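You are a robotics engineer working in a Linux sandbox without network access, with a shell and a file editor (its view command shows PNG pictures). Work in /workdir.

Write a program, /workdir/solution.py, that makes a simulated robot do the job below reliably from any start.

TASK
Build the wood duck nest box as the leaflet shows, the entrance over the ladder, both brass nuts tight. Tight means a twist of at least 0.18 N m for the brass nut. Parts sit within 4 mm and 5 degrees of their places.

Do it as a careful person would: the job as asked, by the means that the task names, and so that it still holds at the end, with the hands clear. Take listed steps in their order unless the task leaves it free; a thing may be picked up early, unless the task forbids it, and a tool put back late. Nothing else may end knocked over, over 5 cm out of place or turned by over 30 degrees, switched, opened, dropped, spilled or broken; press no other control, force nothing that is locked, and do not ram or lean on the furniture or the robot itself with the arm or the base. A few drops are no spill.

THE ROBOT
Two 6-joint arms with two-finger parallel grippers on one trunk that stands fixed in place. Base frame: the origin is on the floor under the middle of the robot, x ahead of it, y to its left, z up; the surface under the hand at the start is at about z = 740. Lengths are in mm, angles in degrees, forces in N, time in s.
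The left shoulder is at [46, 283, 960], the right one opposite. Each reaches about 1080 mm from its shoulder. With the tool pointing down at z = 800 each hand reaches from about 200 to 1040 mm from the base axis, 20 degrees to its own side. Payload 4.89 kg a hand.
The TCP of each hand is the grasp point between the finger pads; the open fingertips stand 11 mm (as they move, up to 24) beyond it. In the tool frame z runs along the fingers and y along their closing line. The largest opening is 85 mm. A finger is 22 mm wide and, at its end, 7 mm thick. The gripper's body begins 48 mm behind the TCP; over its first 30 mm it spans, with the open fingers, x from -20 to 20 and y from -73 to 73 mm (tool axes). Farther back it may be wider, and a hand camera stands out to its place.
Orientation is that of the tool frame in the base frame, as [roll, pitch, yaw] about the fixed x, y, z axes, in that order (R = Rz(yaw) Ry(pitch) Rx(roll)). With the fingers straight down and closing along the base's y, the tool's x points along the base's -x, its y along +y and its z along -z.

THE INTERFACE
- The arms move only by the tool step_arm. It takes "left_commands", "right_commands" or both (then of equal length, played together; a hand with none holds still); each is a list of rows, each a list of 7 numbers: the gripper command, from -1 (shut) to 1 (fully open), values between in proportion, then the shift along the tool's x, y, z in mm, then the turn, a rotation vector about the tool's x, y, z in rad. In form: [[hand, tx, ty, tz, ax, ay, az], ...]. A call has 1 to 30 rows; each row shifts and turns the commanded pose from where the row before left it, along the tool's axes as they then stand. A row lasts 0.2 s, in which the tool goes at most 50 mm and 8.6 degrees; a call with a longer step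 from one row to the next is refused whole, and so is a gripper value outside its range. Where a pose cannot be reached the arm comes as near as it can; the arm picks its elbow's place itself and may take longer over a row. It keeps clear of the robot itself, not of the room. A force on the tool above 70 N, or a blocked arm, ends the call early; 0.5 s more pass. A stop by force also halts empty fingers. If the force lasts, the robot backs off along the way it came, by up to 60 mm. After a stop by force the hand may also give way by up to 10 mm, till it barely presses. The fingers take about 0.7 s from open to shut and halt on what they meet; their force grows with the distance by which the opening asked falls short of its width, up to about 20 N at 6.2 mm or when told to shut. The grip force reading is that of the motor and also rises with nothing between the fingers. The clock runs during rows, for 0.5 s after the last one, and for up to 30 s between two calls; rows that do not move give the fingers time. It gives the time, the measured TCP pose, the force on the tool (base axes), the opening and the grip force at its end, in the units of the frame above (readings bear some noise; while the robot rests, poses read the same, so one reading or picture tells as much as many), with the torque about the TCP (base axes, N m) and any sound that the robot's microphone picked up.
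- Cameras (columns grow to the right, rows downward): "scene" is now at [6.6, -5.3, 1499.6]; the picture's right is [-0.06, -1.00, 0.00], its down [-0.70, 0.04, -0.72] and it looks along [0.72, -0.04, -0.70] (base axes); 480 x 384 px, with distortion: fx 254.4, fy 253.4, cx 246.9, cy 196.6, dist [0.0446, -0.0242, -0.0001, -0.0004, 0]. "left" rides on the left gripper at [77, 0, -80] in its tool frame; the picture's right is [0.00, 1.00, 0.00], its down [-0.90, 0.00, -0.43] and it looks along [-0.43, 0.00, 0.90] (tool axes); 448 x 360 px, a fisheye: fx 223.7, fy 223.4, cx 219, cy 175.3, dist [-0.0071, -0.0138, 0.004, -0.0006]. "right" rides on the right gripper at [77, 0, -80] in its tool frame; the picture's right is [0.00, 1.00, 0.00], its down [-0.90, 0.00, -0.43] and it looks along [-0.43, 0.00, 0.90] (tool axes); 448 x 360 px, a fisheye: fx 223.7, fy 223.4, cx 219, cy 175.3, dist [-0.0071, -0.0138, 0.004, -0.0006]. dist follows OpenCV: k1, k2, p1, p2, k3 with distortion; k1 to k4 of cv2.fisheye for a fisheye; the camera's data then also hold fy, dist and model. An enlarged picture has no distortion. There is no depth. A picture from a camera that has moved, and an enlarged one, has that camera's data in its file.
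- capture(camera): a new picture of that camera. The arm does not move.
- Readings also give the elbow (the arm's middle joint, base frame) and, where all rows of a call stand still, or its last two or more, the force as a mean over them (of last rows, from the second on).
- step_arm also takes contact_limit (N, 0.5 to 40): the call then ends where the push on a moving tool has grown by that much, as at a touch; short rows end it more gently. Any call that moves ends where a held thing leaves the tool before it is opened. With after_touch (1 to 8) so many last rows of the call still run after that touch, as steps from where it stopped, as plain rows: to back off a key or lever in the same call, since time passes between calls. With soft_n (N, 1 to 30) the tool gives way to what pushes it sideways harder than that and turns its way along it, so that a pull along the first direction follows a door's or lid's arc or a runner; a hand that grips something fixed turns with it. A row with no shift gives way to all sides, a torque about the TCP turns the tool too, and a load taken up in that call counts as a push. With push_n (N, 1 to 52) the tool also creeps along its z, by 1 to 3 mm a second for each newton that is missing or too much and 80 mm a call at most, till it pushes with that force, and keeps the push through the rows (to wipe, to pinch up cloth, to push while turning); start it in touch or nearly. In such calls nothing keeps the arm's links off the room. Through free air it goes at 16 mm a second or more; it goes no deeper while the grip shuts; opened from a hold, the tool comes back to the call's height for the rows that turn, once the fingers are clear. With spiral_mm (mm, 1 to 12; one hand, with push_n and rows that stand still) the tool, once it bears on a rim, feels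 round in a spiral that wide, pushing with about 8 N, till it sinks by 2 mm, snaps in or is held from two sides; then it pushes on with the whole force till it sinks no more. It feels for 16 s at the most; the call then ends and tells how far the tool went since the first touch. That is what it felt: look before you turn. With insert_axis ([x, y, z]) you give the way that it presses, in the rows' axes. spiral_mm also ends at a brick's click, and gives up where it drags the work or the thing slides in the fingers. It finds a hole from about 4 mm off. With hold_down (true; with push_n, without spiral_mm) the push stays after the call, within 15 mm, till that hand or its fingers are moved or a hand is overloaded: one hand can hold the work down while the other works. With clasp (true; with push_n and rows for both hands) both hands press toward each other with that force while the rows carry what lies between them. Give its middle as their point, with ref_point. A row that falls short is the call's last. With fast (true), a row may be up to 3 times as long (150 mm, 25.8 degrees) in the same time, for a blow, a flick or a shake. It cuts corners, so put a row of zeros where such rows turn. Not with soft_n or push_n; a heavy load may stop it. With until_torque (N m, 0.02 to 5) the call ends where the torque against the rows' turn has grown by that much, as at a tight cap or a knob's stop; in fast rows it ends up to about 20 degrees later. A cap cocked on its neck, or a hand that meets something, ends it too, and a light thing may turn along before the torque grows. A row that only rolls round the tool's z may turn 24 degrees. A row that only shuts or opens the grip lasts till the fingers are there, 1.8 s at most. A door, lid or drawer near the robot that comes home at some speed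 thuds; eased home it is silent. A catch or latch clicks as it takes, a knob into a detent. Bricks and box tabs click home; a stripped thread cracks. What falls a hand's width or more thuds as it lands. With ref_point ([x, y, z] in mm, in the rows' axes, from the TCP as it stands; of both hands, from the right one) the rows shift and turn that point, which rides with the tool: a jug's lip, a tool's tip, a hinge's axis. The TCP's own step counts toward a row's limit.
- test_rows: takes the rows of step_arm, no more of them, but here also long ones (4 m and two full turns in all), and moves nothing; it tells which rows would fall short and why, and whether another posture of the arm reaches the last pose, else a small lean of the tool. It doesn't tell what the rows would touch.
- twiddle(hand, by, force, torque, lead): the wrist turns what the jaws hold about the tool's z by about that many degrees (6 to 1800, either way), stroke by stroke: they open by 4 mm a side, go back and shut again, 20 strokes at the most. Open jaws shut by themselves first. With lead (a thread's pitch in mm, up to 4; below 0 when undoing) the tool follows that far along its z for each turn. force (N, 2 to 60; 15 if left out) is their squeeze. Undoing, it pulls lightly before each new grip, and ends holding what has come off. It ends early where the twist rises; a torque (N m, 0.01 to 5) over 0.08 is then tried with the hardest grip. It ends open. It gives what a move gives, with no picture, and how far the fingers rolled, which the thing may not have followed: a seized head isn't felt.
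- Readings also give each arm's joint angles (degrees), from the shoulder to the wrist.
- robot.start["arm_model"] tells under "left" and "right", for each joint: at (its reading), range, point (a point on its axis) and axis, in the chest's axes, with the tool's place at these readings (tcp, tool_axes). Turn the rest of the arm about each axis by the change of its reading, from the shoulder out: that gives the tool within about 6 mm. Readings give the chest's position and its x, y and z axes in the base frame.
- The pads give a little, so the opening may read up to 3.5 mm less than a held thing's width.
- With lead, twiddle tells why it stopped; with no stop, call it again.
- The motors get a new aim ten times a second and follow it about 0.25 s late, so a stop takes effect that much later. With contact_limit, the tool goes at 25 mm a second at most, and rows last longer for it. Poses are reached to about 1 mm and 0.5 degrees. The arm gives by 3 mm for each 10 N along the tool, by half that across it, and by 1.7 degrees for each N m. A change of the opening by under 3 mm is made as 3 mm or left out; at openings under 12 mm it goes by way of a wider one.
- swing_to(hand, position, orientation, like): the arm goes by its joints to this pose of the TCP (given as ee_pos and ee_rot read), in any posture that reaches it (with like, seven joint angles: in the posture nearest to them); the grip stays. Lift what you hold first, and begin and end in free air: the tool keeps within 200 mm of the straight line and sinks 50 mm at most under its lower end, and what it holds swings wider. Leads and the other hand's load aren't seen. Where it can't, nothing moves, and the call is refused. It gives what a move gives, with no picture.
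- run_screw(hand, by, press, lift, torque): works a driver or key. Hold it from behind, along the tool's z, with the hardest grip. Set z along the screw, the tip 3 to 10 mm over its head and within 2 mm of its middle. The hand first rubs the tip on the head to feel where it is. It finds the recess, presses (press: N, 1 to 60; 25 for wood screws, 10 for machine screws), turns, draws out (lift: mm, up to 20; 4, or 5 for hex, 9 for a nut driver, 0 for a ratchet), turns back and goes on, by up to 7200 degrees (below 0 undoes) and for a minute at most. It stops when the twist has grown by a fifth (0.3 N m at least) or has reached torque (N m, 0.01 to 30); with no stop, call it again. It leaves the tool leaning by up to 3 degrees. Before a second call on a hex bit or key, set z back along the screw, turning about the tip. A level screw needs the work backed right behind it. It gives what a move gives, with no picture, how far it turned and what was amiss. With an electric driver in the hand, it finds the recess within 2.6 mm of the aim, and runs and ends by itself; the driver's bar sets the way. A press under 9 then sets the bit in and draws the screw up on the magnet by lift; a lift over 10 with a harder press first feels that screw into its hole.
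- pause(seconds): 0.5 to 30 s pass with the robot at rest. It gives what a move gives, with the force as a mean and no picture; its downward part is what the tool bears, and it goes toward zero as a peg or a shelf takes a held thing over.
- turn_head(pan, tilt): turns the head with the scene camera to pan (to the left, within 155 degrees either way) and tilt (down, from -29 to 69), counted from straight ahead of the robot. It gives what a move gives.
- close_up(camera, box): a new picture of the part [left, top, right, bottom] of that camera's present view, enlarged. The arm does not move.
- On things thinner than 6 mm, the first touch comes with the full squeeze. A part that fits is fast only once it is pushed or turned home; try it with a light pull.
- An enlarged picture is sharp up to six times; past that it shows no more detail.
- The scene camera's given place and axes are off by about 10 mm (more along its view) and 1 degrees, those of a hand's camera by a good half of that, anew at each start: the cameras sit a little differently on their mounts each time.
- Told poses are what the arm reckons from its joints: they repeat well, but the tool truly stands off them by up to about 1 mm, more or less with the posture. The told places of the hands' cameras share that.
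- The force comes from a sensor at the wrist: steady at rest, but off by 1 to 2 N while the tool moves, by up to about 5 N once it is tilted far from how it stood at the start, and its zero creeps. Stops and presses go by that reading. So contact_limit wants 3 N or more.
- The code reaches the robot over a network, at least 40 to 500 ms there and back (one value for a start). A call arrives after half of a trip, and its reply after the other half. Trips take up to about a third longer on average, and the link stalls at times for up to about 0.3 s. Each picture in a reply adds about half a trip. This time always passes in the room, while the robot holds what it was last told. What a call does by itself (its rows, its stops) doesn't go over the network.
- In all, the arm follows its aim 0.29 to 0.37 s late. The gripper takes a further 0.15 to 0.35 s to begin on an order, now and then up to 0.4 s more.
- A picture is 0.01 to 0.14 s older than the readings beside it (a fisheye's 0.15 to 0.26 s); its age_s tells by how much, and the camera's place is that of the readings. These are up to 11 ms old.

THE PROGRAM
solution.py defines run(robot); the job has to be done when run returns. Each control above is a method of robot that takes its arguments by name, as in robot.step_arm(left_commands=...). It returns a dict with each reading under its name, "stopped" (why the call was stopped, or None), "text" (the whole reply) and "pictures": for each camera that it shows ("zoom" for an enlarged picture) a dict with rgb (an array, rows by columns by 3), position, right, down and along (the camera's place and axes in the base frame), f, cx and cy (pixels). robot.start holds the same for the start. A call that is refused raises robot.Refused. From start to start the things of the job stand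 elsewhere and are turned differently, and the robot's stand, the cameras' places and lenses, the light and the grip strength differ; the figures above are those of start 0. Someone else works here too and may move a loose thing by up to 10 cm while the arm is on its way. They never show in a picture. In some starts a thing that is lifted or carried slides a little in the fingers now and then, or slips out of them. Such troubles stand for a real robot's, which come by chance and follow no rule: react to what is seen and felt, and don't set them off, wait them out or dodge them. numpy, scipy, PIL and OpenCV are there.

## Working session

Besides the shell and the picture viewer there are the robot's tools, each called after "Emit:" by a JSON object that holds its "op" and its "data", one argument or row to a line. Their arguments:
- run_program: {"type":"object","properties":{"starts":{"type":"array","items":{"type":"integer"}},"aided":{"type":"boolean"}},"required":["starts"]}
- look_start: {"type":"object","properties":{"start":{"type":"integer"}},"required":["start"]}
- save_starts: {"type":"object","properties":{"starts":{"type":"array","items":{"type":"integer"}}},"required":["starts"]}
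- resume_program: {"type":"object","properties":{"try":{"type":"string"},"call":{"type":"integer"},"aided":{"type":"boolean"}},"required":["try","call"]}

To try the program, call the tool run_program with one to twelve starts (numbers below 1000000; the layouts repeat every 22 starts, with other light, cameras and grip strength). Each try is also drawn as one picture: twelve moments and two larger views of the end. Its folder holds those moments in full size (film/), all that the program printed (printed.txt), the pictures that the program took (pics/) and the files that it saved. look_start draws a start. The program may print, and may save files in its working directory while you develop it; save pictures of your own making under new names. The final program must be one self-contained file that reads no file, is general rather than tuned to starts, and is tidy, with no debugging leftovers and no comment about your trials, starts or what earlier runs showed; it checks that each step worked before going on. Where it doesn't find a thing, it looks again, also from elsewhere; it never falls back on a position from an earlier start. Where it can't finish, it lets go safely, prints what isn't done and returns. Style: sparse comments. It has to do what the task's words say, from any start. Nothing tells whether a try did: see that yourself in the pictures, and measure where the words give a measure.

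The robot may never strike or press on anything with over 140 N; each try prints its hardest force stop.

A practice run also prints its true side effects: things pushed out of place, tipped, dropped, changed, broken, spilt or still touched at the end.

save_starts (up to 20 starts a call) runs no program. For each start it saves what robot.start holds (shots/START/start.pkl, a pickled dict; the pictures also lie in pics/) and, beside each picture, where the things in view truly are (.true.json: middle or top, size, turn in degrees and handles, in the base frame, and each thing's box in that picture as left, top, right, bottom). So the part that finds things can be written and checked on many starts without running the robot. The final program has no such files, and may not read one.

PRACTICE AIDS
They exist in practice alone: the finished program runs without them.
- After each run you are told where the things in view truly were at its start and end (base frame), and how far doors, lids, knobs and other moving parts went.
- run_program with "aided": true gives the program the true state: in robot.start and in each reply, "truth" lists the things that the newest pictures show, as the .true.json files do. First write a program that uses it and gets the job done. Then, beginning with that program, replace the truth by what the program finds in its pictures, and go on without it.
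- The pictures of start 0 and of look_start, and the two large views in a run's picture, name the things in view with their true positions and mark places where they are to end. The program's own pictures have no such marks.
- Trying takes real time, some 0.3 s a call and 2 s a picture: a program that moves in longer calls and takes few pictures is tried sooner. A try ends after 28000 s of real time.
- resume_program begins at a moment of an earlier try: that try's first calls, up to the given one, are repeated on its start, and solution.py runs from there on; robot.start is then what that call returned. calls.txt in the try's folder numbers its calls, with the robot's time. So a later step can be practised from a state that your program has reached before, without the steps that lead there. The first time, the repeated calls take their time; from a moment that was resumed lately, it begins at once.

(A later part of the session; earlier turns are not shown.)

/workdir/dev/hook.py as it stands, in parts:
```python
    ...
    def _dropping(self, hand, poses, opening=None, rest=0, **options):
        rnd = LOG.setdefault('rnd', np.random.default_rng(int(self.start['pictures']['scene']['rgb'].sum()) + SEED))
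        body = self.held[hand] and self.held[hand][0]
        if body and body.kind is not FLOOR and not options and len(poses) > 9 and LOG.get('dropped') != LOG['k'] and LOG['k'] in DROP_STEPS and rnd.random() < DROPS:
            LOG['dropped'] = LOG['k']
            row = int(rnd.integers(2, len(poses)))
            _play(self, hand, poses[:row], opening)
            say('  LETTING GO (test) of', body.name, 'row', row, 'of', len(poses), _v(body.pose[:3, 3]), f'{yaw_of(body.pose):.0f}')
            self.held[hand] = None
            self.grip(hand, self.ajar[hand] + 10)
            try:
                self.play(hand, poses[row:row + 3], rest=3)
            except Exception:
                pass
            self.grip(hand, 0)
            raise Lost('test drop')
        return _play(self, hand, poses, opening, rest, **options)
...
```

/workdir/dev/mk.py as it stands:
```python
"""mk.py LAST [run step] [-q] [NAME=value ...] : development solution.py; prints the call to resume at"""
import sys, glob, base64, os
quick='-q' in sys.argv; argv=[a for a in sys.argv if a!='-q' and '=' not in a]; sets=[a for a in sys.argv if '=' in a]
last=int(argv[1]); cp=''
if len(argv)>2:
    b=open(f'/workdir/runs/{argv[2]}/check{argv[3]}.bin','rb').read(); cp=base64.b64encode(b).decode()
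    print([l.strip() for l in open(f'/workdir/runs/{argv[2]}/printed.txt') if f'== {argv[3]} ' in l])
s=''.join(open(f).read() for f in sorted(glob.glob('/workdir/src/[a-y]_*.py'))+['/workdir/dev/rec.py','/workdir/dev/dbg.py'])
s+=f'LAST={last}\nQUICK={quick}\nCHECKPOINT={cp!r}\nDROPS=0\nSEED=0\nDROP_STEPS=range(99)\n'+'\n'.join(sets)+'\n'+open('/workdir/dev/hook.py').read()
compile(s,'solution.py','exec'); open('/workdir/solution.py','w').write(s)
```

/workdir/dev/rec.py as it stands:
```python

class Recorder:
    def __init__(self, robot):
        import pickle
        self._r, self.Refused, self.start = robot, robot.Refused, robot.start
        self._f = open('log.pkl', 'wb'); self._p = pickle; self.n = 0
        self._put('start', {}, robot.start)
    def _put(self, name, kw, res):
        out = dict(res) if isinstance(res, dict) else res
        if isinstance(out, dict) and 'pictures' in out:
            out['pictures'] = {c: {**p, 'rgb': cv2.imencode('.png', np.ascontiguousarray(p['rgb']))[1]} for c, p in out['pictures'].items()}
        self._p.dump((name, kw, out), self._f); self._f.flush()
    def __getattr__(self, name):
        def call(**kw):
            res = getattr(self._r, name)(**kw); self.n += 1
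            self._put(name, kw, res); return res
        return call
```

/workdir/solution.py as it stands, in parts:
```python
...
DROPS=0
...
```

```bash
cd /workdir/runs; for r in 007_* 013* 014* 015* 016* 017* 018*; do grep -a -B2 'slipped out' $r/printed.txt | grep -a -E 'took|left the tool|gap 0' | sed -e 's/ F \[.*stopped in//' -e 's/(.* hand): the held.*//' -e 's/ grip .*//' -e 's/  */ /g' | cut -c1-100 | tr '\n' ' ' | sed "s/^/$r /"; grep -aq 'slipped out' $r/printed.txt && echo; done
```

```text
015_start3  138 took wall board right at [739.9 -242.1 749.0] -0  139 step_arm right {} [729.4 -242.3 943.4] row 5  
015_start6  251 took roof half left at [957.0 451.4 740.0] 92  252 step_arm left {} [842.2 434.9 1171.3] row 12  
017_start26  235 took top board right at [741.4 -317.0 749.0] -0  236 step_arm right {} [735.4 -307.1 895.7] row 5  
017_start27  106 took wall board right at [739.9 -197.6 749.0] -0  107 step_arm right {} [728.8 -197.6 966.7] row 6  
017_start31  112 took wall board left at [740.2 339.7 749.0] -1  113 step_arm left {} [728.8 339.5 938.0] row 4   263 took roof half left at [972.2 464.5 740.0] 101  264 step_arm left {} [880.7 463.9 1070.3] row 10  
017_start37  154 took wall board right at [740.8 -290.7 749.0] 0  155 step_arm right {} [702.8 -182.1 1058.0] row 11  
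017_start38  37 took nut left at [705.3 82.5 740.0] 0  38 step_arm left {} [633.2 711.7 786.3] row 25   200 took wall board right at [740.5 -273.8 749.0] 0  201 step_arm right {} [657.1 -220.4 1085.5] row 10  
018_start44  209 took wall board WALL_GRIPS right at [739.4 -422.7 749.0] -0 [0.00 0.00 1.00]  210 step_arm right {} [707.8 -421.8 981.7] row 7  
018_start48  33 took nut NUT_GRIPS left at [762.6 306.3 740.0] 0 [-0.00 -0.00 1.00]  34 step_arm left {} [762.1 300.2 822.9] row 6   299 took roof half ROOF_GRIPS left at [960.3 439.3 740.0] 84 [-0.00 0.00 1.00]  300 step_arm left {} [957.1 435.9 861.2] row 5   339 took batten BATTEN_GRIPS right at [741.8 -418.1 740.0] 5 [-0.00 0.00 1.00]  340 step_arm right {} [735.5 -320.5 1016.6] row 9  
018_start52  53 step_arm left {} [602.0 85.4 864.9] row 7   250 took top board TOP_GRIPS left at [739.7 515.3 749.0] -0 [-0.00 0.00 1.00]  251 step_arm left {} [743.6 477.7 933.1] row 7  
```

```bash
cd /workdir; python - <<'E'
s=open('dev/hook.py').read()
s=s.replace("row = int(rnd.integers(2, len(poses)))","row = int(min(3 + rnd.exponential(5), len(poses) - 1))")
s=s.replace("rnd.random() < DROPS","rnd.random() < DROPS * (1 if 'board' in body.name else 2)")
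open('dev/hook.py','w').write(s)
E
python dev/mk.py 99 -q DROPS=0.14 SEED=1
```

```text
(no output)
```

Emit:
{"op": "run_program", "data": {
  "starts": [56,57,58,59,60,61,62,63,66,67,68,69],
  "aided": true
}}

```text
start 56: the program ran to its end; ended at 856 s after 337 calls; force stops 0; side effects: none; picture: runs/019_start56/film.png
truly, at the start (base frame, mm): nest box floor middle [875.0, 105.0, 777.0], turned -107.0 degrees; wall board middle [740.0, 347.0, 804.0], turned 0.0 degrees; wall board middle [740.0, -147.0, 804.0], turned 0.0 degrees; wall board middle [740.0, 391.0, 804.0], turned 0.0 degrees; wall board middle [740.0, -191.0, 804.0], turned 0.0 degrees; wall board middle [740.0, 435.0, 804.0], turned 0.0 degrees; wall board middle [740.0, -235.0, 804.0], turned 0.0 degrees; wall board middle [740.0, 479.0, 804.0], turned 0.0 degrees; wall board middle [740.0, -279.0, 804.0], turned 0.0 degrees; entrance board middle [740.0, 303.0, 804.0], turned 0.0 degrees; wall board middle [740.0, -103.0, 804.0], turned 0.0 degrees; wall board middle [740.0, 523.0, 804.0], turned 0.0 degrees; wall board middle [740.0, -323.0, 804.0], turned 0.0 degrees; top board middle [740.0, 567.0, 795.0], turned 0.0 degrees; top board middle [740.0, -367.0, 795.0], turned 0.0 degrees; duckling ladder middle [636.0, 100.0, 749.0], turned 0.0 degrees
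truly, at the end (base frame, mm): nest box floor middle [682.0, 66.0, 777.0], turned 179.0 degrees; wall board middle [684.0, 163.0, 814.0], turned -1.0 degrees; wall board middle [586.0, 67.0, 869.0], turned 89.0 degrees; wall board middle [780.0, 65.0, 869.0], turned 89.0 degrees; wall board middle [682.0, -32.0, 924.0], turned -1.0 degrees; wall board middle [684.0, 164.0, 924.0], turned 0.0 degrees; wall board middle [585.0, 67.0, 979.0], turned 90.0 degrees; wall board middle [767.0, 497.0, 817.0], turned 0.0 degrees; wall board middle [740.0, -279.0, 804.0], turned 0.0 degrees; entrance board middle [740.0, 303.0, 804.0], turned 0.0 degrees; wall board middle [682.0, -31.0, 814.0], turned -1.0 degrees; wall board middle [741.0, 527.0, 804.0], turned 0.0 degrees; wall board middle [740.0, -323.0, 804.0], turned 0.0 degrees; top board middle [740.0, 567.0, 795.0], turned 0.0 degrees; top board middle [740.0, -367.0, 795.0], turned 0.0 degrees; duckling ladder middle [683.0, 140.0, 859.0], turned -1.0 degrees
6 real=50665
 271    fit wall board [-0.5 -0.1 0.0 0.0 -0.0 0.0] 0.92/166
 274   took wall board WALL_GRIPS right at [739.1 -234.4 749.0] -0 [0.00 -0.00 1.00] grip [-11.0 0.0 105.5] [0.00 0.00 -1.00] off [0.2 -0.0 0.2 -0.1 0.1 -0.4] gap 15.2
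 276    fit wall board [-1.5 0.7 -0.5 0.3 -0.4 -0.1] 0.95/166
 276    fit floor [0.8 0.3 0.0 -0.0 -0.0 0.4] 0.65/680
 278    step_arm right {'contact_limit': 6} [585.9 54.8 1029.3] F [0.7 -0.1 0.8] gap 14.8 -> CONTACT | 
 278   seat True [0.4 0.2 -0.0 0.1 -0.1 0.1] box [682.5 66.0 740.0] -0.8
 281    fit wall board [-0.1 0.4 0.2 -0.2 -0.0 0.0] 0.94/154
 281   installed wall board [-0.4 0.6 0.0 0.0 0.0 0.3]
 281 == 12 a side wall 2  t=679 real=50703
 284    fit wall board [-1.1 0.2 0.0 -0.0 0.0 -0.1] 0.82/240
 287   took wall board WALL_GRIPS left at [739.3 479.0 749.0] -0 [0.00 0.00 1.00] grip [-11.0 0.0 105.5] [0.00 0.00 -1.00] off [-0.3 -0.0 0.1 0.1 -0.1 0.2] gap 15.2
 288    SOUND ['heard: thud']
 288    step_arm left {} [782.5 383.1 1078.2] F [-1.1 0.3 -0.1] gap 0.0 -> stopped in row 11 (left hand): the held thing left the tool; the commanded pose is now the measured one | 
the wall board slipped out of the left hand: trying again
 294   SEEK wall board True spot [739 479 768] middle [767.9 497.4 816.4] -0 x [1.00 -0.00 0.00] z [-0.00 0.41 0.91]
the wall board is out of reach: trying again
 300   SEEK wall board True spot [768 475 768] middle [767.7 497.4 816.3] 180 x [-1.00 0.00 -0.00] z [-0.00 0.41 0.91]
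the wall board is out of reach: trying again
 306   SEEK wall board True spot [768 475 768] middle [767.7 497.3 816.8] 180 x [-1.00 0.00 -0.00] z [0.00 0.41 0.91]
the wall board is out of reach: trying again
 312   SEEK wall board True spot [768 475 768] middle [768.0 497.4 816.1] 180 x [-1.00 0.00 -0.00] z [-0.00 0.41 0.91]
the wall board is out of reach: trying again
 318   SEEK wall board True spot [768 475 768] middle [767.7 497.4 816.5] 180 x [-1.00 0.00 -0.00] z [0.00 0.41 0.91]
the wall board is out of reach: trying again
 324   SEEK wall board True spot [768 475 768] middle [767.8 497.3 816.3] 180 x [-1.00 0.00 -0.00] z [0.00 0.41 0.91]
the wall board is out of reach: trying again
 330   SEEK wall board True spot [768 475 768] middle [767.8 497.2 816.6] 180 x [-1.00 0.00 -0.00] z [0.00 0.41 0.91]
the wall board is out of reach: trying again
 336   SEEK wall board True spot [768 474 768] middle [767.8 497.4 816.4] 180 x [-1.00 0.00 -0.00] z [-0.00 0.41 0.91]
 336 FAILED the wall board could not be handled

start 57: the program ran to its end; ended at 1158 s after 465 calls; force stops 0; side effects: none; picture: runs/019_start57/film.png
truly, at the start (base frame, mm): nest box floor middle [891.0, 46.0, 777.0], turned -108.0 degrees; wall board middle [740.0, 297.0, 804.0], turned 0.0 degrees; wall board middle [740.0, -197.0, 804.0], turned 0.0 degrees; wall board middle [740.0, 341.0, 804.0], turned 0.0 degrees; wall board middle [740.0, -241.0, 804.0], turned 0.0 degrees; wall board middle [740.0, 385.0, 804.0], turned 0.0 degrees; wall board middle [740.0, -285.0, 804.0], turned 0.0 degrees; wall board middle [740.0, 429.0, 804.0], turned 0.0 degrees; wall board middle [740.0, -329.0, 804.0], turned 0.0 degrees; entrance board middle [740.0, 253.0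, 804.0], turned 0.0 degrees; wall board middle [740.0, -153.0, 804.0], turned 0.0 degrees; wall board middle [740.0, 473.0, 804.0], turned 0.0 degrees; wall board middle [740.0, -373.0, 804.0], turned 0.0 degrees; top board middle [740.0, 517.0, 795.0], turned 0.0 degrees; top board middle [740.0, -417.0, 795.0], turned 0.0 degrees; duckling ladder middle [668.0, 40.0, 749.0], turned -14.0 degrees
truly, at the end (base frame, mm): nest box floor middle [681.0, 31.0, 777.0], turned -180.0 degrees; wall board middle [680.0, 129.0, 814.0], turned 0.0 degrees; wall board middle [583.0, 31.0, 869.0], turned 90.0 degrees; wall board middle [778.0, 31.0, 869.0], turned 90.0 degrees; wall board middle [682.0, -66.0, 924.0], turned -180.0 degrees; wall board middle [681.0, 129.0, 924.0], turned 0.0 degrees; wall board middle [583.0, 32.0, 979.0], turned 90.0 degrees; wall board middle [778.0, 32.0, 979.0], turned -90.0 degrees; wall board middle [680.0, -65.0, 1034.0], turned 0.0 degrees; entrance board middle [679.0, 130.0, 1034.0], turned 0.0 degrees; wall board middle [681.0, -67.0, 814.0], turned 0.0 degrees; wall board middle [777.0, 33.0, 1089.0], turned -90.0 degrees; wall board middle [582.0, 33.0, 1089.0], turned 90.0 degrees; top board middle [680.0, 131.0, 1135.0], turned 0.0 degrees; top board middle [681.0, -64.0, 1135.0], turned 0.0 degrees; duckling ladder middle [680.0, 106.0, 859.0], turned 0.0 degrees
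] 180 [-0.00 0.00 1.00] grip [0.0 0.0 25.9] [0.00 0.00 -1.00] off [0.1 -0.0 0.3 -0.0 -0.0 -0.1] gap 27.7
 376   LETTING GO (test) of nut row 5 of 20 [690.1 568.6 843.9] 172
 377    SOUND ['heard: thud']
test drop: trying again
 385   SEEK nut True spot [690 569 760] middle [728.5 565.1 749.6] -147 x [-0.83 -0.54 -0.11] z [0.16 -0.05 -0.99]
 391   SEEK nut True spot [729 565 748] middle [728.0 565.8 750.1] 15 x [0.97 0.25 0.06] z [0.06 0.01 -1.00]
the nut is out of reach: trying again
 397   SEEK nut True spot [728 566 760] middle [728.4 565.5 748.5] 15 x [0.97 0.25 0.06] z [0.06 -0.00 -1.00]
 403   SEEK nut True spot [728 565 747] middle [727.9 565.7 750.0] 14 x [0.97 0.25 0.04] z [0.04 0.01 -1.00]
the nut is out of reach: trying again
 409   SEEK nut True spot [728 566 760] middle [728.1 565.3 748.8] 15 x [0.97 0.25 0.03] z [0.04 0.00 -1.00]
 415   SEEK nut True spot [728 565 747] middle [727.9 565.7 750.3] 14 x [0.97 0.24 0.04] z [0.04 0.00 -1.00]
the nut is out of reach: trying again
 421   SEEK nut True spot [728 566 760] middle [728.3 565.4 748.3] 14 x [0.97 0.24 0.04] z [0.04 -0.00 -1.00]
 427   SEEK nut True spot [728 565 747] middle [727.9 565.6 749.8] 13 x [0.97 0.23 0.04] z [0.04 0.01 -1.00]
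 429    fit nut [0.7 0.1 0.0 -0.0 -0.3 0.0] 0.80/195
 432   took nut BOSS_GRIPS left at [728.4 565.6 755.8] 13 [0.04 0.00 -1.00] grip [0.0 -11.5 -11.9] [-0.00 0.64 0.77] off [-0.6 -0.0 -0.4 -0.1 0.0 0.3] gap 28.1
 435    step_arm left {'contact_limit': 4} [885.1 58.7 765.3] F [-0.3 -2.4 0.8] gap 28.1 -> CONTACT | 
 438    fit nut [0.5 -0.2 0.5 -0.2 -0.4 -0.0] 0.95/150
 438   set down at [885.1 46.1 754.0] 180 [-0.00 -1.00 0.00]
 441    fit nut [-0.0 0.3 0.4 0.0 -0.1 -0.0] 0.99/140
 444   took nut NUT_GRIPS right at [884.7 45.1 753.9] -180 [0.01 -1.00 -0.00] grip [-0.0 -13.7 25.8] [0.00 0.77 -0.64] off [-0.0 0.0 0.7 -0.2 -0.3 -0.3] gap 28.1
 451    fit nut [-0.5 0.6 0.0 0.0 -0.0 0.0] 0.92/140
 451   set down at [605.1 238.6 740.0] -90 [0.00 0.00 1.00]
 455    fit nut [-0.4 1.4 0.0 0.0 0.0 -0.0] 0.99/141
 458   took nut UPRIGHT_GRIPS left at [607.1 239.5 740.0] -90 [-0.00 -0.00 1.00] grip [0.0 0.0 25.9] [0.00 0.00 -1.00] off [-0.1 -0.0 0.2 0.5 -0.1 -0.1] gap 27.7
 460    fit nut [0.1 0.7 -0.2 -0.1 -0.8 0.0] 0.98/51
 460    fit floor [0.4 0.5 -0.0 -0.0 0.0 -0.1] 0.78/460
 462    step_arm left {'contact_limit': 6} [679.7 131.4 1199.4] F [-1.1 -0.6 -0.4] gap 27.7 -> CONTACT | 
 462   seat True [-0.9 0.5 -0.0 -0.1 0.1 -0.1] box [680.6 33.5 740.0] 0.3
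 464 ALL DONE

start 58: the program ran to its end; ended at 1723 s after 625 calls; force stops 0; side effects: none; picture: runs/019_start58/film.png
truly, at the start (base frame, mm): nest box floor middle [991.0, -16.0, 777.0], turned 169.0 degrees; wall board middle [740.0, 247.0, 804.0], turned 0.0 degrees; wall board middle [740.0, -247.0, 804.0], turned 0.0 degrees; wall board middle [740.0, 291.0, 804.0], turned 0.0 degrees; wall board middle [740.0, -291.0, 804.0], turned 0.0 degrees; wall board middle [740.0, 335.0, 804.0], turned 0.0 degrees; wall board middle [740.0, -335.0, 804.0], turned 0.0 degrees; wall board middle [740.0, 379.0, 804.0], turned 0.0 degrees; wall board middle [740.0, -379.0, 804.0], turned 0.0 degrees; entrance board middle [740.0, 203.0, 804.0], turned 0.0 degrees; wall board middle [740.0, -203.0, 804.0], turned 0.0 degrees; wall board middle [740.0, 423.0, 804.0], turned 0.0 degrees; wall board middle [740.0, -423.0, 804.0], turned 0.0 degrees; top board middle [740.0, 467.0, 795.0], turned 0.0 degrees; top board middle [740.0, -467.0, 795.0], turned 0.0 degrees; duckling ladder middle [700.0, 24.0, 749.0], turned -10.0 degrees
truly, at the end (base frame, mm): nest box floor middle [685.0, 0.0, 777.0], turned -180.0 degrees; wall board middle [685.0, 98.0, 814.0], turned -180.0 degrees; wall board middle [587.0, 1.0, 869.0], turned 90.0 degrees; wall board middle [782.0, 1.0, 869.0], turned 90.0 degrees; wall board middle [685.0, -96.0, 924.0], turned 0.0 degrees; wall board middle [685.0, 98.0, 924.0], turned 0.0 degrees; wall board middle [587.0, 1.0, 979.0], turned 90.0 degrees; wall board middle [782.0, 1.0, 979.0], turned -90.0 degrees; wall board middle [685.0, -96.0, 1034.0], turned 0.0 degrees; entrance board middle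 [684.0, 98.0, 1034.0], turned 0.0 degrees; wall board middle [684.0, -97.0, 814.0], turned 0.0 degrees; wall board middle [782.0, 1.0, 1089.0], turned 90.0 degrees; wall board middle [587.0, 1.0, 1089.0], turned 90.0 degrees; top board middle [685.0, 98.0, 1135.0], turned 0.0 degrees; top board middle [685.0, -97.0, 1135.0], turned 0.0 degrees; duckling ladder middle [685.0, 76.0, 859.0], turned 0.0 degrees
26]
 514   SEEK nut False spot [998 -501 760] middle [810.1 -312.4 802.1] 145 x [-0.26 0.18 -0.95] z [-0.97 -0.02 0.26]
 521   SEEK nut True spot [718 171 760] middle [765.3 230.1 762.3] -176 x [-0.55 -0.04 -0.83] z [0.00 1.00 -0.05]
 528   SEEK nut True spot [765 232 762] middle [765.8 230.5 763.3] -178 x [-0.56 -0.02 -0.83] z [-0.01 1.00 -0.01]
the nut is out of reach: trying again
 534   SEEK nut True spot [766 224 768] middle [766.4 230.0 761.5] -177 x [-0.56 -0.03 -0.83] z [-0.01 1.00 -0.03]
 540   SEEK nut True spot [766 231 761] middle [766.1 230.3 762.7] -178 x [-0.56 -0.02 -0.83] z [-0.00 1.00 -0.02]
the nut is out of reach: trying again
 546   SEEK nut True spot [766 224 768] middle [766.2 235.0 758.7] -56 x [0.09 -0.13 -0.99] z [-0.08 -0.99 0.12]
 552   SEEK nut True spot [766 234 759] middle [765.7 235.9 760.8] -50 x [0.09 -0.11 -0.99] z [-0.03 -0.99 0.10]
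the nut is out of reach: trying again
 558   SEEK nut True spot [766 242 768] middle [766.2 235.7 760.1] -50 x [0.09 -0.10 -0.99] z [-0.03 -0.99 0.10]
 564   SEEK nut True spot [766 234 760] middle [766.0 236.1 762.2] -47 x [0.09 -0.10 -0.99] z [0.00 -1.00 0.10]
the nut is out of reach: trying again
 570   SEEK nut True spot [766 242 768] middle [765.8 235.8 760.6] -45 x [0.09 -0.09 -0.99] z [-0.00 -1.00 0.09]
 576   SEEK nut True spot [766 234 761] middle [766.3 236.0 761.9] -44 x [0.09 -0.09 -0.99] z [0.00 -1.00 0.09]
the nut is out of reach: trying again
 582   SEEK nut True spot [766 242 768] middle [766.6 235.9 760.5] -45 x [0.09 -0.09 -0.99] z [-0.00 -1.00 0.09]
 588   SEEK nut True spot [767 234 761] middle [766.4 236.2 761.9] -45 x [0.09 -0.09 -0.99] z [0.01 -1.00 0.09]
the nut is out of reach: trying again
 594   SEEK nut True spot [766 242 768] middle [765.4 235.8 760.0] -46 x [0.09 -0.09 -0.99] z [0.00 -1.00 0.10]
 600   SEEK nut True spot [765 234 760] middle [765.6 230.5 763.1] 180 x [-0.61 0.00 0.79] z [-0.01 1.00 -0.01]
the nut is out of reach: trying again
 606   SEEK nut True spot [766 224 768] middle [765.2 230.1 761.3] 179 x [-0.61 0.02 0.79] z [-0.01 1.00 -0.03]
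 612   SEEK nut True spot [765 232 761] middle [765.7 230.7 763.2] 180 x [-0.61 0.00 0.79] z [-0.01 1.00 -0.01]
the nut is out of reach: trying again
 618   SEEK nut True spot [766 225 768] middle [765.7 236.4 760.6] -8 x [0.68 -0.09 -0.72] z [-0.07 -1.00 0.06]
 624   SEEK nut True spot [766 235 761] middle [765.7 230.5 763.5] -173 x [-0.13 -0.02 -0.99] z [-0.01 1.00 -0.02]
 624 FAILED the nut could not be handled

start 59: the program ran to its end; ended at 953 s after 439 calls; force stops 0; side effects: none; picture: runs/019_start59/film.png
truly, at the start (base frame, mm): nest box floor middle [916.0, 7.0, 777.0], turned 13.0 degrees; wall board middle [740.0, 247.0, 804.0], turned 0.0 degrees; wall board middle [740.0, -247.0, 804.0], turned 0.0 degrees; wall board middle [740.0, 291.0, 804.0], turned 0.0 degrees; wall board middle [740.0, -291.0, 804.0], turned 0.0 degrees; wall board middle [740.0, 335.0, 804.0], turned 0.0 degrees; wall board middle [740.0, -335.0, 804.0], turned 0.0 degrees; wall board middle [740.0, 379.0, 804.0], turned 0.0 degrees; wall board middle [740.0, -379.0, 804.0], turned 0.0 degrees; entrance board middle [740.0, 203.0, 804.0], turned 0.0 degrees; wall board middle [740.0, -203.0, 804.0], turned 0.0 degrees; wall board middle [740.0, 423.0, 804.0], turned 0.0 degrees; wall board middle [740.0, -423.0, 804.0], turned 0.0 degrees; top board middle [740.0, 467.0, 795.0], turned 0.0 degrees; top board middle [740.0, -467.0, 795.0], turned 0.0 degrees; duckling ladder middle [702.0, -8.0, 749.0], turned 1.0 degrees
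truly, at the end (base frame, mm): nest box floor middle [682.0, 4.0, 777.0], turned 180.0 degrees; wall board middle [682.0, 102.0, 814.0], turned -1.0 degrees; wall board middle [779.0, 3.0, 869.0], turned 90.0 degrees; wall board middle [584.0, 5.0, 869.0], turned 90.0 degrees; wall board middle [681.0, -93.0, 924.0], turned 0.0 degrees; wall board middle [682.0, 101.0, 924.0], turned 0.0 degrees; wall board middle [779.0, 3.0, 979.0], turned -90.0 degrees; wall board middle [584.0, 4.0, 979.0], turned -90.0 degrees; wall board middle [681.0, -94.0, 1034.0], turned 0.0 degrees; entrance board middle [683.0, 101.0, 1034.0], turned 0.0 degrees; wall board middle [681.0, -93.0, 814.0], turned 0.0 degrees; wall board middle [584.0, 5.0, 1089.0], turned -90.0 degrees; wall board middle [779.0, 4.0, 1089.0], turned 90.0 degrees; top board middle [682.0, 101.0, 1135.0], turned 0.0 degrees; top board middle [681.0, -92.0, 1135.0], turned 0.0 degrees; duckling ladder middle [683.0, 79.0, 859.0], turned 180.0 degrees
-2.4] gap 20.0 -> CONTACT | 
 378   seat True [0.1 -0.3 0.0 0.1 0.1 0.0] box [681.8 3.3 740.0] -0.6
 381    fit roof half [0.0 -0.0 0.2 -0.1 -0.1 0.1] 0.93/223
 381   installed roof half [0.3 1.5 0.0 0.0 0.0 0.0]
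 381 == 21 the batten  t=820 real=50972
 384    fit batten [0.8 -0.6 0.0 -0.0 -0.0 -0.0] 0.99/164
 387   took batten BATTEN_GRIPS right at [752.9 -547.3 740.0] 3 [-0.00 -0.00 1.00] grip [-13.9 0.0 26.1] [0.24 0.00 -0.97] off [-0.5 0.0 -0.1 0.2 0.0 0.0] gap 44.1
 389    fit batten [0.4 -0.0 -0.1 0.1 -0.1 0.3] 0.96/155
 389    fit floor [0.6 -0.3 -0.0 0.0 0.0 -0.1] 0.77/286
 391    step_arm right {'contact_limit': 6} [682.0 -8.8 1182.5] F [0.1 0.2 1.1] gap 44.1 -> CONTACT | 
 391   seat True [0.2 0.1 -0.0 -0.0 -0.0 -0.4] box [681.8 3.3 740.0] -0.6
 394    fit batten [-0.5 0.1 0.3 0.0 -0.1 -0.0] 0.99/161
 394   installed batten [0.0 -0.5 0.0 0.0 0.0 -0.5]
 394 == 22 the right nut  t=846 real=51014
 396    fit nut [-0.6 0.6 0.0 0.0 0.0 -0.0] 0.99/141
 399   took nut UPRIGHT_GRIPS right at [833.4 -609.9 740.0] 180 [0.00 -0.00 1.00] grip [0.0 0.0 25.9] [0.00 0.00 -1.00] off [0.1 0.0 -1.0 0.4 -0.1 0.0] gap 27.5
 401    fit nut [-0.7 0.2 0.0 0.0 0.1 0.0] 0.96/55
 401    fit floor [0.2 -0.2 0.0 -0.0 0.0 -0.0] 0.76/446
 403    step_arm right {'contact_limit': 6} [681.7 -93.8 1200.2] F [0.1 -0.4 -0.2] gap 26.7 -> CONTACT | 
 403   seat True [-1.1 0.0 -0.0 -0.3 0.3 -0.0] box [681.8 3.3 740.0] -0.6
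 405 == 23 the left nut  t=869 real=51049
 408    fit nut [1.0 -0.4 0.0 -0.0 -0.0 -0.0] 0.97/142
 411   took nut UPRIGHT_GRIPS left at [882.3 546.1 740.0] 90 [-0.00 0.00 1.00] grip [0.0 0.0 25.9] [0.00 0.00 -1.00] off [0.2 -0.0 0.2 0.2 0.1 -0.0] gap 28.1
 412   LETTING GO (test) of nut row 3 of 21 [882.5 546.5 794.3] 90
test drop: trying again
 421   SEEK nut True spot [883 547 760] middle [881.5 546.9 746.0] 150 x [-0.86 0.50 -0.00] z [-0.00 -0.00 1.00]
 427   SEEK nut True spot [881 547 747] middle [881.3 546.7 746.0] 89 x [0.01 1.00 -0.00] z [-0.00 0.00 1.00]
 429    fit nut [0.7 -0.1 0.0 -0.0 -0.0 0.0] 0.97/141
 432   took nut UPRIGHT_GRIPS left at [881.5 547.4 740.0] 89 [-0.00 0.00 1.00] grip [0.0 0.0 25.9] [0.00 0.00 -1.00] off [-0.1 0.0 -0.4 0.0 0.1 -0.1] gap 26.7
 434    fit nut [0.5 0.3 0.1 -0.1 -0.1 0.0] 0.91/53
 434    fit floor [-1.1 1.6 -0.0 0.0 -0.0 0.3] 0.86/441
 436    step_arm left {'contact_limit': 6} [682.1 103.5 1200.4] F [-0.8 0.9 1.5] gap 26.7 -> CONTACT | 
 436   seat True [-0.3 -0.2 -0.0 -0.1 0.0 0.1] box [681.8 3.3 740.0] -0.6
 438 ALL DONE

start 60: the program ran to its end; ended at 1340 s after 479 calls; force stops 0; side effects: nest roof1 was dropped, not set down; nest nut1 was dropped, not set down; nest board51 was dropped, not set down; nest ridge was dropped, not set down; picture: runs/019_start60/film.png
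truly, at the start (base frame, mm): nest box floor middle [982.0, 118.0, 777.0], turned -85.0 degrees; wall board middle [740.0, 397.0, 804.0], turned 0.0 degrees; wall board middle [740.0, -97.0, 804.0], turned 0.0 degrees; wall board middle [740.0, 441.0, 804.0], turned 0.0 degrees; wall board middle [740.0, -141.0, 804.0], turned 0.0 degrees; wall board middle [740.0, 485.0, 804.0], turned 0.0 degrees; wall board middle [740.0, -185.0, 804.0], turned 0.0 degrees; wall board middle [740.0, 529.0, 804.0], turned 0.0 degrees; wall board middle [740.0, -229.0, 804.0], turned 0.0 degrees; entrance board middle [740.0, 353.0, 804.0], turned 0.0 degrees; wall board middle [740.0, -53.0, 804.0], turned 0.0 degrees; wall board middle [740.0, 573.0, 804.0], turned 0.0 degrees; wall board middle [740.0, -273.0, 804.0], turned 0.0 degrees; top board middle [740.0, 617.0, 795.0], turned 0.0 degrees; top board middle [740.0, -317.0, 795.0], turned 0.0 degrees; duckling ladder middle [685.0, 222.0, 749.0], turned -5.0 degrees
truly, at the end (base frame, mm): nest box floor middle [680.0, 114.0, 777.0], turned -180.0 degrees; wall board middle [680.0, 211.0, 814.0], turned 0.0 degrees; wall board middle [582.0, 113.0, 869.0], turned 90.0 degrees; wall board middle [778.0, 113.0, 869.0], turned 90.0 degrees; wall board middle [681.0, 16.0, 924.0], turned 0.0 degrees; wall board middle [680.0, 211.0, 924.0], turned 0.0 degrees; wall board middle [583.0, 114.0, 979.0], turned 90.0 degrees; wall board middle [778.0, 114.0, 979.0], turned -90.0 degrees; wall board middle [680.0, 16.0, 1034.0], turned 0.0 degrees; entrance board middle [680.0, 211.0, 1034.0], turned 0.0 degrees; wall board middle [680.0, 16.0, 814.0], turned 0.0 degrees; wall board middle [778.0, 113.0, 1089.0], turned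 -90.0 degrees; wall board middle [583.0, 114.0, 1089.0], turned 90.0 degrees; top board middle [680.0, 211.0, 1135.0], turned 0.0 degrees; top board middle [681.0, 16.0, 1135.0], turned 0.0 degrees; duckling ladder middle [681.0, 189.0, 859.0], turned 0.0 degrees
-0.2 0.3] gap 44.0
 448    fit batten [0.2 -0.2 -0.4 0.0 0.1 0.0] 0.96/159
 448    fit floor [-0.3 0.7 0.0 0.0 0.0 -0.0] 0.74/271
 450    step_arm right {'contact_limit': 6} [680.2 86.3 1183.4] F [-1.1 0.5 0.9] gap 44.0 -> CONTACT | 
 450   seat True [0.0 0.3 0.0 0.3 -0.0 -0.1] box [680.4 113.8 740.0] 0.1
 453    fit batten [-0.1 -0.3 -0.1 -0.0 -0.1 0.0] 0.99/190
 453   installed batten [-0.1 0.2 0.0 0.0 0.0 -0.1]
 453 == 22 the right nut  t=1268 real=51716
 456    fit nut [0.2 -1.2 0.0 -0.0 0.0 0.0] 0.99/140
 459   took nut UPRIGHT_GRIPS left at [734.2 297.9 740.0] 3 [-0.00 0.00 1.00] grip [0.0 0.0 25.9] [0.00 0.00 -1.00] off [0.4 -0.0 -0.2 -0.2 0.3 -0.0] gap 27.8
 461    fit nut [-0.9 0.2 0.6 -0.1 -0.6 -0.0] 0.95/55
 461    fit floor [-0.1 -0.3 0.0 -0.0 -0.0 -0.1] 0.91/425
 463    step_arm left {'contact_limit': 6} [679.9 16.7 1206.9] F [-0.7 -0.4 1.1] gap 27.8 -> CONTACT | 
 464    step_arm left {'push_n': 8, 'spiral_mm': 4} [681.2 15.8 1199.6] F [-0.8 -0.4 5.7] gap 27.4 -> stopped in row 4 (left hand): it sank and bears again, or is held from two sides; the commanded pose is now the measured one | clock: 1299.5 left_ee_pos: [681.2, 15.8, 1199.6] left_ee_rot: [180.0, -1.0, 90.3] left_wrist_force: [-1.2, -0.5, 1.1] left_mean force: [-0.84, -0.39, 5.68] left_wrist_torque: [0.07, -0.13, 0.04] left_finger_gap: 27.4 left_grasp_force: 34.4 left_joint angles: [
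 464   seat True [1.4 -1.0 -0.0 0.1 0.1 0.3] box [680.4 113.8 740.0] 0.1
 466 == 23 the left nut  t=1303 real=51792
 468    fit nut [-1.1 0.6 0.0 0.0 0.0 -0.0] 0.99/140
 471   took nut UPRIGHT_GRIPS left at [879.7 686.6 740.0] -90 [-0.00 0.00 1.00] grip [0.0 0.0 25.9] [0.00 0.00 -1.00] off [-0.1 -0.0 0.3 0.2 0.2 -0.3] gap 28.1
 473    fit nut [-0.9 0.1 0.2 -0.0 -0.6 0.0] 0.93/57
 473    fit floor [0.2 0.4 0.0 -0.0 0.0 0.2] 0.82/380
 475    step_arm left {'contact_limit': 6} [681.4 212.6 1206.5] F [-0.9 -0.2 0.9] gap 28.1 -> CONTACT | 
 476    step_arm left {'push_n': 8, 'spiral_mm': 4} [680.1 211.1 1199.4] F [-0.5 -0.3 6.3] gap 28.1 -> stopped in row 4 (left hand): it sank and bears again, or is held from two sides; the commanded pose is now the measured one | clock: 1332.2 left_ee_pos: [680.1, 211.1, 1199.4] left_ee_rot: [179.9, -1.0, 75.5] left_wrist_force: [-0.2, -0.5, 0.6] left_mean force: [-0.45, -0.35, 6.31] left_wrist_torque: [0.01, -0.16, 0.03] left_finger_gap: 28.1 left_grasp_force: 35.1 left_joint angles: 
 476   seat True [-0.4 1.6 0.0 -0.4 0.1 -0.1] box [680.4 113.8 740.0] 0.1
 478 ALL DONE

start 61: the program ran to its end; ended at 771 s after 292 calls; force stops 0; side effects: none; picture: runs/019_start61/film.png
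truly, at the start (base frame, mm): nest box floor middle [861.0, 89.0, 777.0], turned -178.0 degrees; wall board middle [740.0, 297.0, 804.0], turned 0.0 degrees; wall board middle [740.0, -197.0, 804.0], turned 0.0 degrees; wall board middle [740.0, 341.0, 804.0], turned 0.0 degrees; wall board middle [740.0, -241.0, 804.0], turned 0.0 degrees; wall board middle [740.0, 385.0, 804.0], turned 0.0 degrees; wall board middle [740.0, -285.0, 804.0], turned 0.0 degrees; wall board middle [740.0, 429.0, 804.0], turned 0.0 degrees; wall board middle [740.0, -329.0, 804.0], turned 0.0 degrees; entrance board middle [740.0, 253.0, 804.0], turned 0.0 degrees; wall board middle [740.0, -153.0, 804.0], turned 0.0 degrees; wall board middle [740.0, 473.0, 804.0], turned 0.0 degrees; wall board middle [740.0, -373.0, 804.0], turned 0.0 degrees; top board middle [740.0, 517.0, 795.0], turned 0.0 degrees; top board middle [740.0, -417.0, 795.0], turned 0.0 degrees; duckling ladder middle [662.0, 16.0, 749.0], turned -1.0 degrees
truly, at the end (base frame, mm): nest box floor middle [683.0, 32.0, 777.0], turned -180.0 degrees; wall board middle [681.0, 129.0, 814.0], turned 0.0 degrees; wall board middle [585.0, 31.0, 869.0], turned 90.0 degrees; wall board middle [780.0, 33.0, 869.0], turned 90.0 degrees; wall board middle [683.0, -66.0, 924.0], turned 1.0 degrees; wall board middle [682.0, 130.0, 924.0], turned 1.0 degrees; wall board middle [585.0, 31.0, 979.0], turned 91.0 degrees; wall board middle [737.0, 448.0, 815.0], turned 0.0 degrees; wall board middle [740.0, -329.0, 804.0], turned 0.0 degrees; entrance board middle [740.0, 253.0, 804.0], turned 0.0 degrees; wall board middle [684.0, -66.0, 814.0], turned 1.0 degrees; wall board middle [740.0, 476.0, 804.0], turned 0.0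 degrees; wall board middle [740.0, -373.0, 804.0], turned 0.0 degrees; top board middle [740.0, 517.0, 795.0], turned 0.0 degrees; top board middle [740.0, -417.0, 795.0], turned 0.0 degrees; duckling ladder middle [682.0, 106.0, 859.0], turned -180.0 degrees
.0] 0.5
 221    fit wall board [-0.3 0.0 0.1 0.1 0.0 0.0] 0.80/146
 221   installed wall board [0.0 -0.1 0.0 0.0 0.0 0.1]
 221 == 11 a side wall 2  t=572 real=50492
 223    fit wall board [-0.0 0.1 0.0 -0.0 -0.0 0.0] 0.94/179
 226   took wall board WALL_GRIPS right at [739.7 -284.8 749.0] -0 [0.00 -0.00 1.00] grip [-11.0 0.0 105.5] [0.00 0.00 -1.00] off [-0.8 -0.0 0.2 0.2 -0.3 0.1] gap 15.0
 228    fit wall board [-0.5 0.2 0.0 0.5 -0.0 0.3] 0.91/173
 228    fit floor [1.0 -0.4 -0.0 0.0 0.0 -0.1] 0.77/595
 230    step_arm right {'contact_limit': 6} [585.7 20.0 1029.1] F [0.4 0.4 0.5] gap 15.0 -> CONTACT | 
 230   seat True [0.1 -0.0 -0.0 0.2 -0.1 0.1] box [682.0 31.8 740.0] 0.5
 233    fit wall board [0.4 0.4 -0.0 -0.1 0.0 -0.1] 0.94/142
 233   installed wall board [0.2 0.2 0.0 0.0 0.0 -0.0]
 233 == 12 a side wall 2  t=596 real=50529
 236    fit wall board [-0.7 0.2 0.0 -0.0 0.0 -0.0] 0.92/172
 239   took wall board WALL_GRIPS left at [738.7 429.3 749.0] -0 [0.00 -0.00 1.00] grip [-11.0 0.0 105.5] [0.00 0.00 -1.00] off [-0.1 0.0 -0.5 0.4 -0.1 -0.1] gap 15.0
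 240   LETTING GO (test) of wall board row 7 of 20 [750.8 416.1 889.9] -4
 241    SOUND ['heard: thud']
test drop: trying again
 249   SEEK wall board True spot [751 416 768] middle [736.5 447.8 815.1] 180 x [-1.00 0.00 0.00] z [0.00 0.36 0.93]
the wall board is out of reach: trying again
 255   SEEK wall board True spot [736 428 768] middle [736.4 447.7 815.1] -0 x [1.00 -0.00 -0.00] z [0.00 0.36 0.93]
the wall board is out of reach: trying again
 261   SEEK wall board True spot [736 428 768] middle [736.4 447.8 814.8] -0 x [1.00 -0.00 -0.00] z [0.00 0.36 0.93]
the wall board is out of reach: trying again
 267   SEEK wall board True spot [736 428 768] middle [736.3 447.8 815.1] -0 x [1.00 -0.00 -0.00] z [0.00 0.36 0.93]
the wall board is out of reach: trying again
 273   SEEK wall board True spot [736 428 768] middle [736.3 447.6 815.2] -0 x [1.00 -0.00 -0.00] z [0.00 0.36 0.93]
the wall board is out of reach: trying again
 279   SEEK wall board True spot [736 428 768] middle [736.4 447.8 815.0] -0 x [1.00 -0.00 -0.00] z [0.00 0.36 0.93]
the wall board is out of reach: trying again
 285   SEEK wall board True spot [736 428 768] middle [736.3 447.8 815.0] -0 x [1.00 -0.00 -0.00] z [0.00 0.36 0.93]
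the wall board is out of reach: trying again
 291   SEEK wall board True spot [736 428 768] middle [736.3 447.7 815.4] -0 x [1.00 -0.00 -0.00] z [0.00 0.36 0.93]
 291 FAILED the wall board could not be handled

start 62: the program ran to its end; ended at 874 s after 411 calls; force stops 0; side effects: none; picture: runs/019_start62/film.png
truly, at the start (base frame, mm): nest box floor middle [859.0, -59.0, 777.0], turned 9.0 degrees; wall board middle [740.0, 197.0, 804.0], turned 0.0 degrees; wall board middle [740.0, -297.0, 804.0], turned 0.0 degrees; wall board middle [740.0, 241.0, 804.0], turned 0.0 degrees; wall board middle [740.0, -341.0, 804.0], turned 0.0 degrees; wall board middle [740.0, 285.0, 804.0], turned 0.0 degrees; wall board middle [740.0, -385.0, 804.0], turned 0.0 degrees; wall board middle [740.0, 329.0, 804.0], turned 0.0 degrees; wall board middle [740.0, -429.0, 804.0], turned 0.0 degrees; entrance board middle [740.0, 153.0, 804.0], turned 0.0 degrees; wall board middle [740.0, -253.0, 804.0], turned 0.0 degrees; wall board middle [740.0, 373.0, 804.0], turned 0.0 degrees; wall board middle [740.0, -473.0, 804.0], turned 0.0 degrees; top board middle [740.0, 417.0, 795.0], turned 0.0 degrees; top board middle [740.0, -517.0, 795.0], turned 0.0 degrees; duckling ladder middle [636.0, -41.0, 749.0], turned 0.0 degrees
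truly, at the end (base frame, mm): nest box floor middle [683.0, -49.0, 777.0], turned 179.0 degrees; wall board middle [684.0, 48.0, 814.0], turned 0.0 degrees; wall board middle [781.0, -51.0, 869.0], turned 90.0 degrees; wall board middle [586.0, -49.0, 869.0], turned 90.0 degrees; wall board middle [683.0, -147.0, 924.0], turned -1.0 degrees; wall board middle [684.0, 48.0, 924.0], turned 0.0 degrees; wall board middle [781.0, -50.0, 979.0], turned 90.0 degrees; wall board middle [587.0, -49.0, 979.0], turned -90.0 degrees; wall board middle [683.0, -147.0, 1034.0], turned 0.0 degrees; entrance board middle [685.0, 48.0, 1034.0], turned 0.0 degrees; wall board middle [683.0, -147.0, 814.0], turned -1.0 degrees; wall board middle [586.0, -49.0, 1089.0], turned -90.0 degrees; wall board middle [781.0, -51.0, 1089.0], turned 90.0 degrees; top board middle [684.0, 47.0, 1135.0], turned 0.0 degrees; top board middle [683.0, -148.0, 1135.0], turned 0.0 degrees; duckling ladder middle [684.0, 27.0, 859.0], turned -1.0 degrees
0 0.0 0.0 -0.1]
 365 == 21 the batten  t=770 real=50831
 368    fit batten [0.1 -0.5 0.0 0.0 -0.0 -0.2] 0.01/157
the batten is not where it was: trying again
 374   SEEK batten True spot [764 -591 760] middle [708.5 -622.5 746.0] 172 x [-0.99 0.14 0.00] z [0.00 -0.00 1.00]
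 376    fit batten [1.4 -0.0 0.0 0.0 -0.0 0.1] 1.00/158
 379   took batten BATTEN_GRIPS right at [707.1 -622.2 740.0] 172 [0.00 -0.00 1.00] grip [-2.0 0.0 25.3] [0.12 -0.00 -0.99] off [0.0 0.0 0.2 -0.3 0.1 0.2] gap 44.1
 381    fit batten [0.1 -0.2 -0.8 0.0 -0.1 0.1] 1.00/160
 381    fit floor [-0.5 0.9 0.0 -0.0 -0.0 0.5] 0.77/305
 383    step_arm right {'contact_limit': 6} [684.1 -51.3 1181.2] F [0.2 -0.6 2.2] gap 44.1 -> CONTACT | 
 383   seat True [0.3 0.0 0.0 0.1 -0.0 0.2] box [683.3 -49.8 740.0] -0.4
 386    fit batten [-1.2 0.5 0.7 -0.0 0.1 -0.1] 0.99/166
 386   installed batten [-0.7 -0.4 0.0 0.0 0.0 0.4]
 386 == 22 the right nut  t=817 real=50908
 388    fit nut [-0.4 -0.5 0.0 0.0 0.0 0.0] 0.96/141
 391   took nut UPRIGHT_GRIPS right at [642.4 -657.7 740.0] -180 [-0.00 0.00 1.00] grip [0.0 0.0 25.9] [0.00 0.00 -1.00] off [0.2 -0.0 0.2 0.4 -0.1 0.2] gap 26.9
 393    fit nut [-0.0 0.2 0.3 -0.0 -0.6 -0.0] 0.86/56
 393    fit floor [-1.3 -0.6 0.0 0.0 -0.0 0.2] 0.81/453
 395    step_arm right {'contact_limit': 6} [681.6 -148.2 1206.3] F [-0.5 -0.1 1.4] gap 26.9 -> CONTACT | 
 396    step_arm right {'push_n': 8, 'spiral_mm': 4} [683.2 -147.9 1198.8] F [-0.8 -0.5 6.5] gap 26.5 -> stopped in row 4 (right hand): it sank and bears again, or is held from two sides; the commanded pose is now the measured one | clock: 842.1 left_ee_pos: [478.0, 619.3, 1132.2] left_ee_rot: [179.8, -0.2, 179.9] left_wrist_force: [-0.2, -0.1, 0.2] left_mean force: [-0.23, -0.12, 0.07] left_wrist_torque: [0.03, -0.03, 0.02] left_finger_gap: 38.4 left_grasp_force: 0.0 left_joint angles: [
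 396   seat True [-0.6 1.0 -0.0 -0.1 0.4 0.3] box [683.3 -49.8 740.0] -0.4
 398 == 23 the left nut  t=845 real=50970
 401    fit nut [1.2 -0.9 0.0 -0.0 -0.0 -0.0] 0.99/141
 404   took nut UPRIGHT_GRIPS left at [632.6 503.1 740.0] 180 [0.00 0.00 1.00] grip [0.0 0.0 25.9] [0.00 0.00 -1.00] off [-0.4 -0.0 -0.7 -0.1 -0.0 -0.0] gap 27.5
 406    fit nut [-0.0 0.1 -0.5 -0.0 -1.1 -0.0] 0.94/50
 406    fit floor [1.0 0.0 -0.0 -0.0 0.0 0.1] 0.83/458
 408    step_arm left {'contact_limit': 6} [685.1 47.2 1200.2] F [-0.4 -0.6 1.1] gap 27.5 -> CONTACT | 
 408   seat True [0.1 0.1 0.0 -0.2 -0.2 -0.0] box [683.3 -49.8 740.0] -0.4
 410 ALL DONE

start 63: the program ran to its end; ended at 941 s after 397 calls; force stops 0; side effects: none; picture: runs/019_start63/film.png
truly, at the start (base frame, mm): nest box floor middle [856.0, 10.0, 777.0], turned -95.0 degrees; wall board middle [740.0, 247.0, 804.0], turned 0.0 degrees; wall board middle [740.0, -247.0, 804.0], turned 0.0 degrees; wall board middle [740.0, 291.0, 804.0], turned 0.0 degrees; wall board middle [740.0, -291.0, 804.0], turned 0.0 degrees; wall board middle [740.0, 335.0, 804.0], turned 0.0 degrees; wall board middle [740.0, -335.0, 804.0], turned 0.0 degrees; wall board middle [740.0, 379.0, 804.0], turned 0.0 degrees; wall board middle [740.0, -379.0, 804.0], turned 0.0 degrees; entrance board middle [740.0, 203.0, 804.0], turned 0.0 degrees; wall board middle [740.0, -203.0, 804.0], turned 0.0 degrees; wall board middle [740.0, 423.0, 804.0], turned 0.0 degrees; wall board middle [740.0, -423.0, 804.0], turned 0.0 degrees; top board middle [740.0, 467.0, 795.0], turned 0.0 degrees; top board middle [740.0, -467.0, 795.0], turned 0.0 degrees; duckling ladder middle [665.0, 16.0, 749.0], turned -9.0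 degrees
truly, at the end (base frame, mm): nest box floor middle [682.0, 0.0, 777.0], turned -179.0 degrees; wall board middle [680.0, 97.0, 814.0], turned 1.0 degrees; wall board middle [779.0, 1.0, 869.0], turned 91.0 degrees; wall board middle [584.0, -2.0, 869.0], turned 91.0 degrees; wall board middle [683.0, -98.0, 924.0], turned 1.0 degrees; wall board middle [680.0, 98.0, 924.0], turned 1.0 degrees; wall board middle [779.0, 1.0, 979.0], turned 91.0 degrees; wall board middle [585.0, -1.0, 979.0], turned -89.0 degrees; wall board middle [682.0, -97.0, 1034.0], turned 1.0 degrees; entrance board middle [680.0, 98.0, 1034.0], turned 1.0 degrees; wall board middle [682.0, -98.0, 814.0], turned -179.0 degrees; wall board middle [584.0, 0.0, 1089.0], turned -89.0 degrees; wall board middle [779.0, 2.0, 1089.0], turned 91.0 degrees; top board middle [680.0, 99.0, 1135.0], turned 1.0 degrees; top board middle [683.0, -96.0, 1135.0], turned 1.0 degrees; duckling ladder middle [681.0, 75.0, 859.0], turned 1.0 degrees
4] gap 43.9
 364    fit batten [0.1 -0.3 -0.6 0.1 -0.3 0.0] 0.99/157
 364    fit floor [-0.6 -0.5 -0.0 -0.0 0.0 -0.1] 0.59/267
 366    step_arm right {'contact_limit': 6} [681.0 -13.6 1182.2] F [1.1 0.2 1.6] gap 43.9 -> CONTACT | 
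 366   seat True [0.7 0.4 0.0 -0.2 -0.2 -0.1] box [681.2 -0.3 740.0] 0.6
 369    fit batten [0.1 0.3 0.9 -0.0 0.0 -0.1] 0.99/171
 369   installed batten [-1.0 0.5 0.0 0.0 0.0 -0.2]
 369 == 22 the right nut  t=864 real=50944
 372    fit nut [-0.5 1.0 0.0 0.0 -0.0 0.0] 0.98/140
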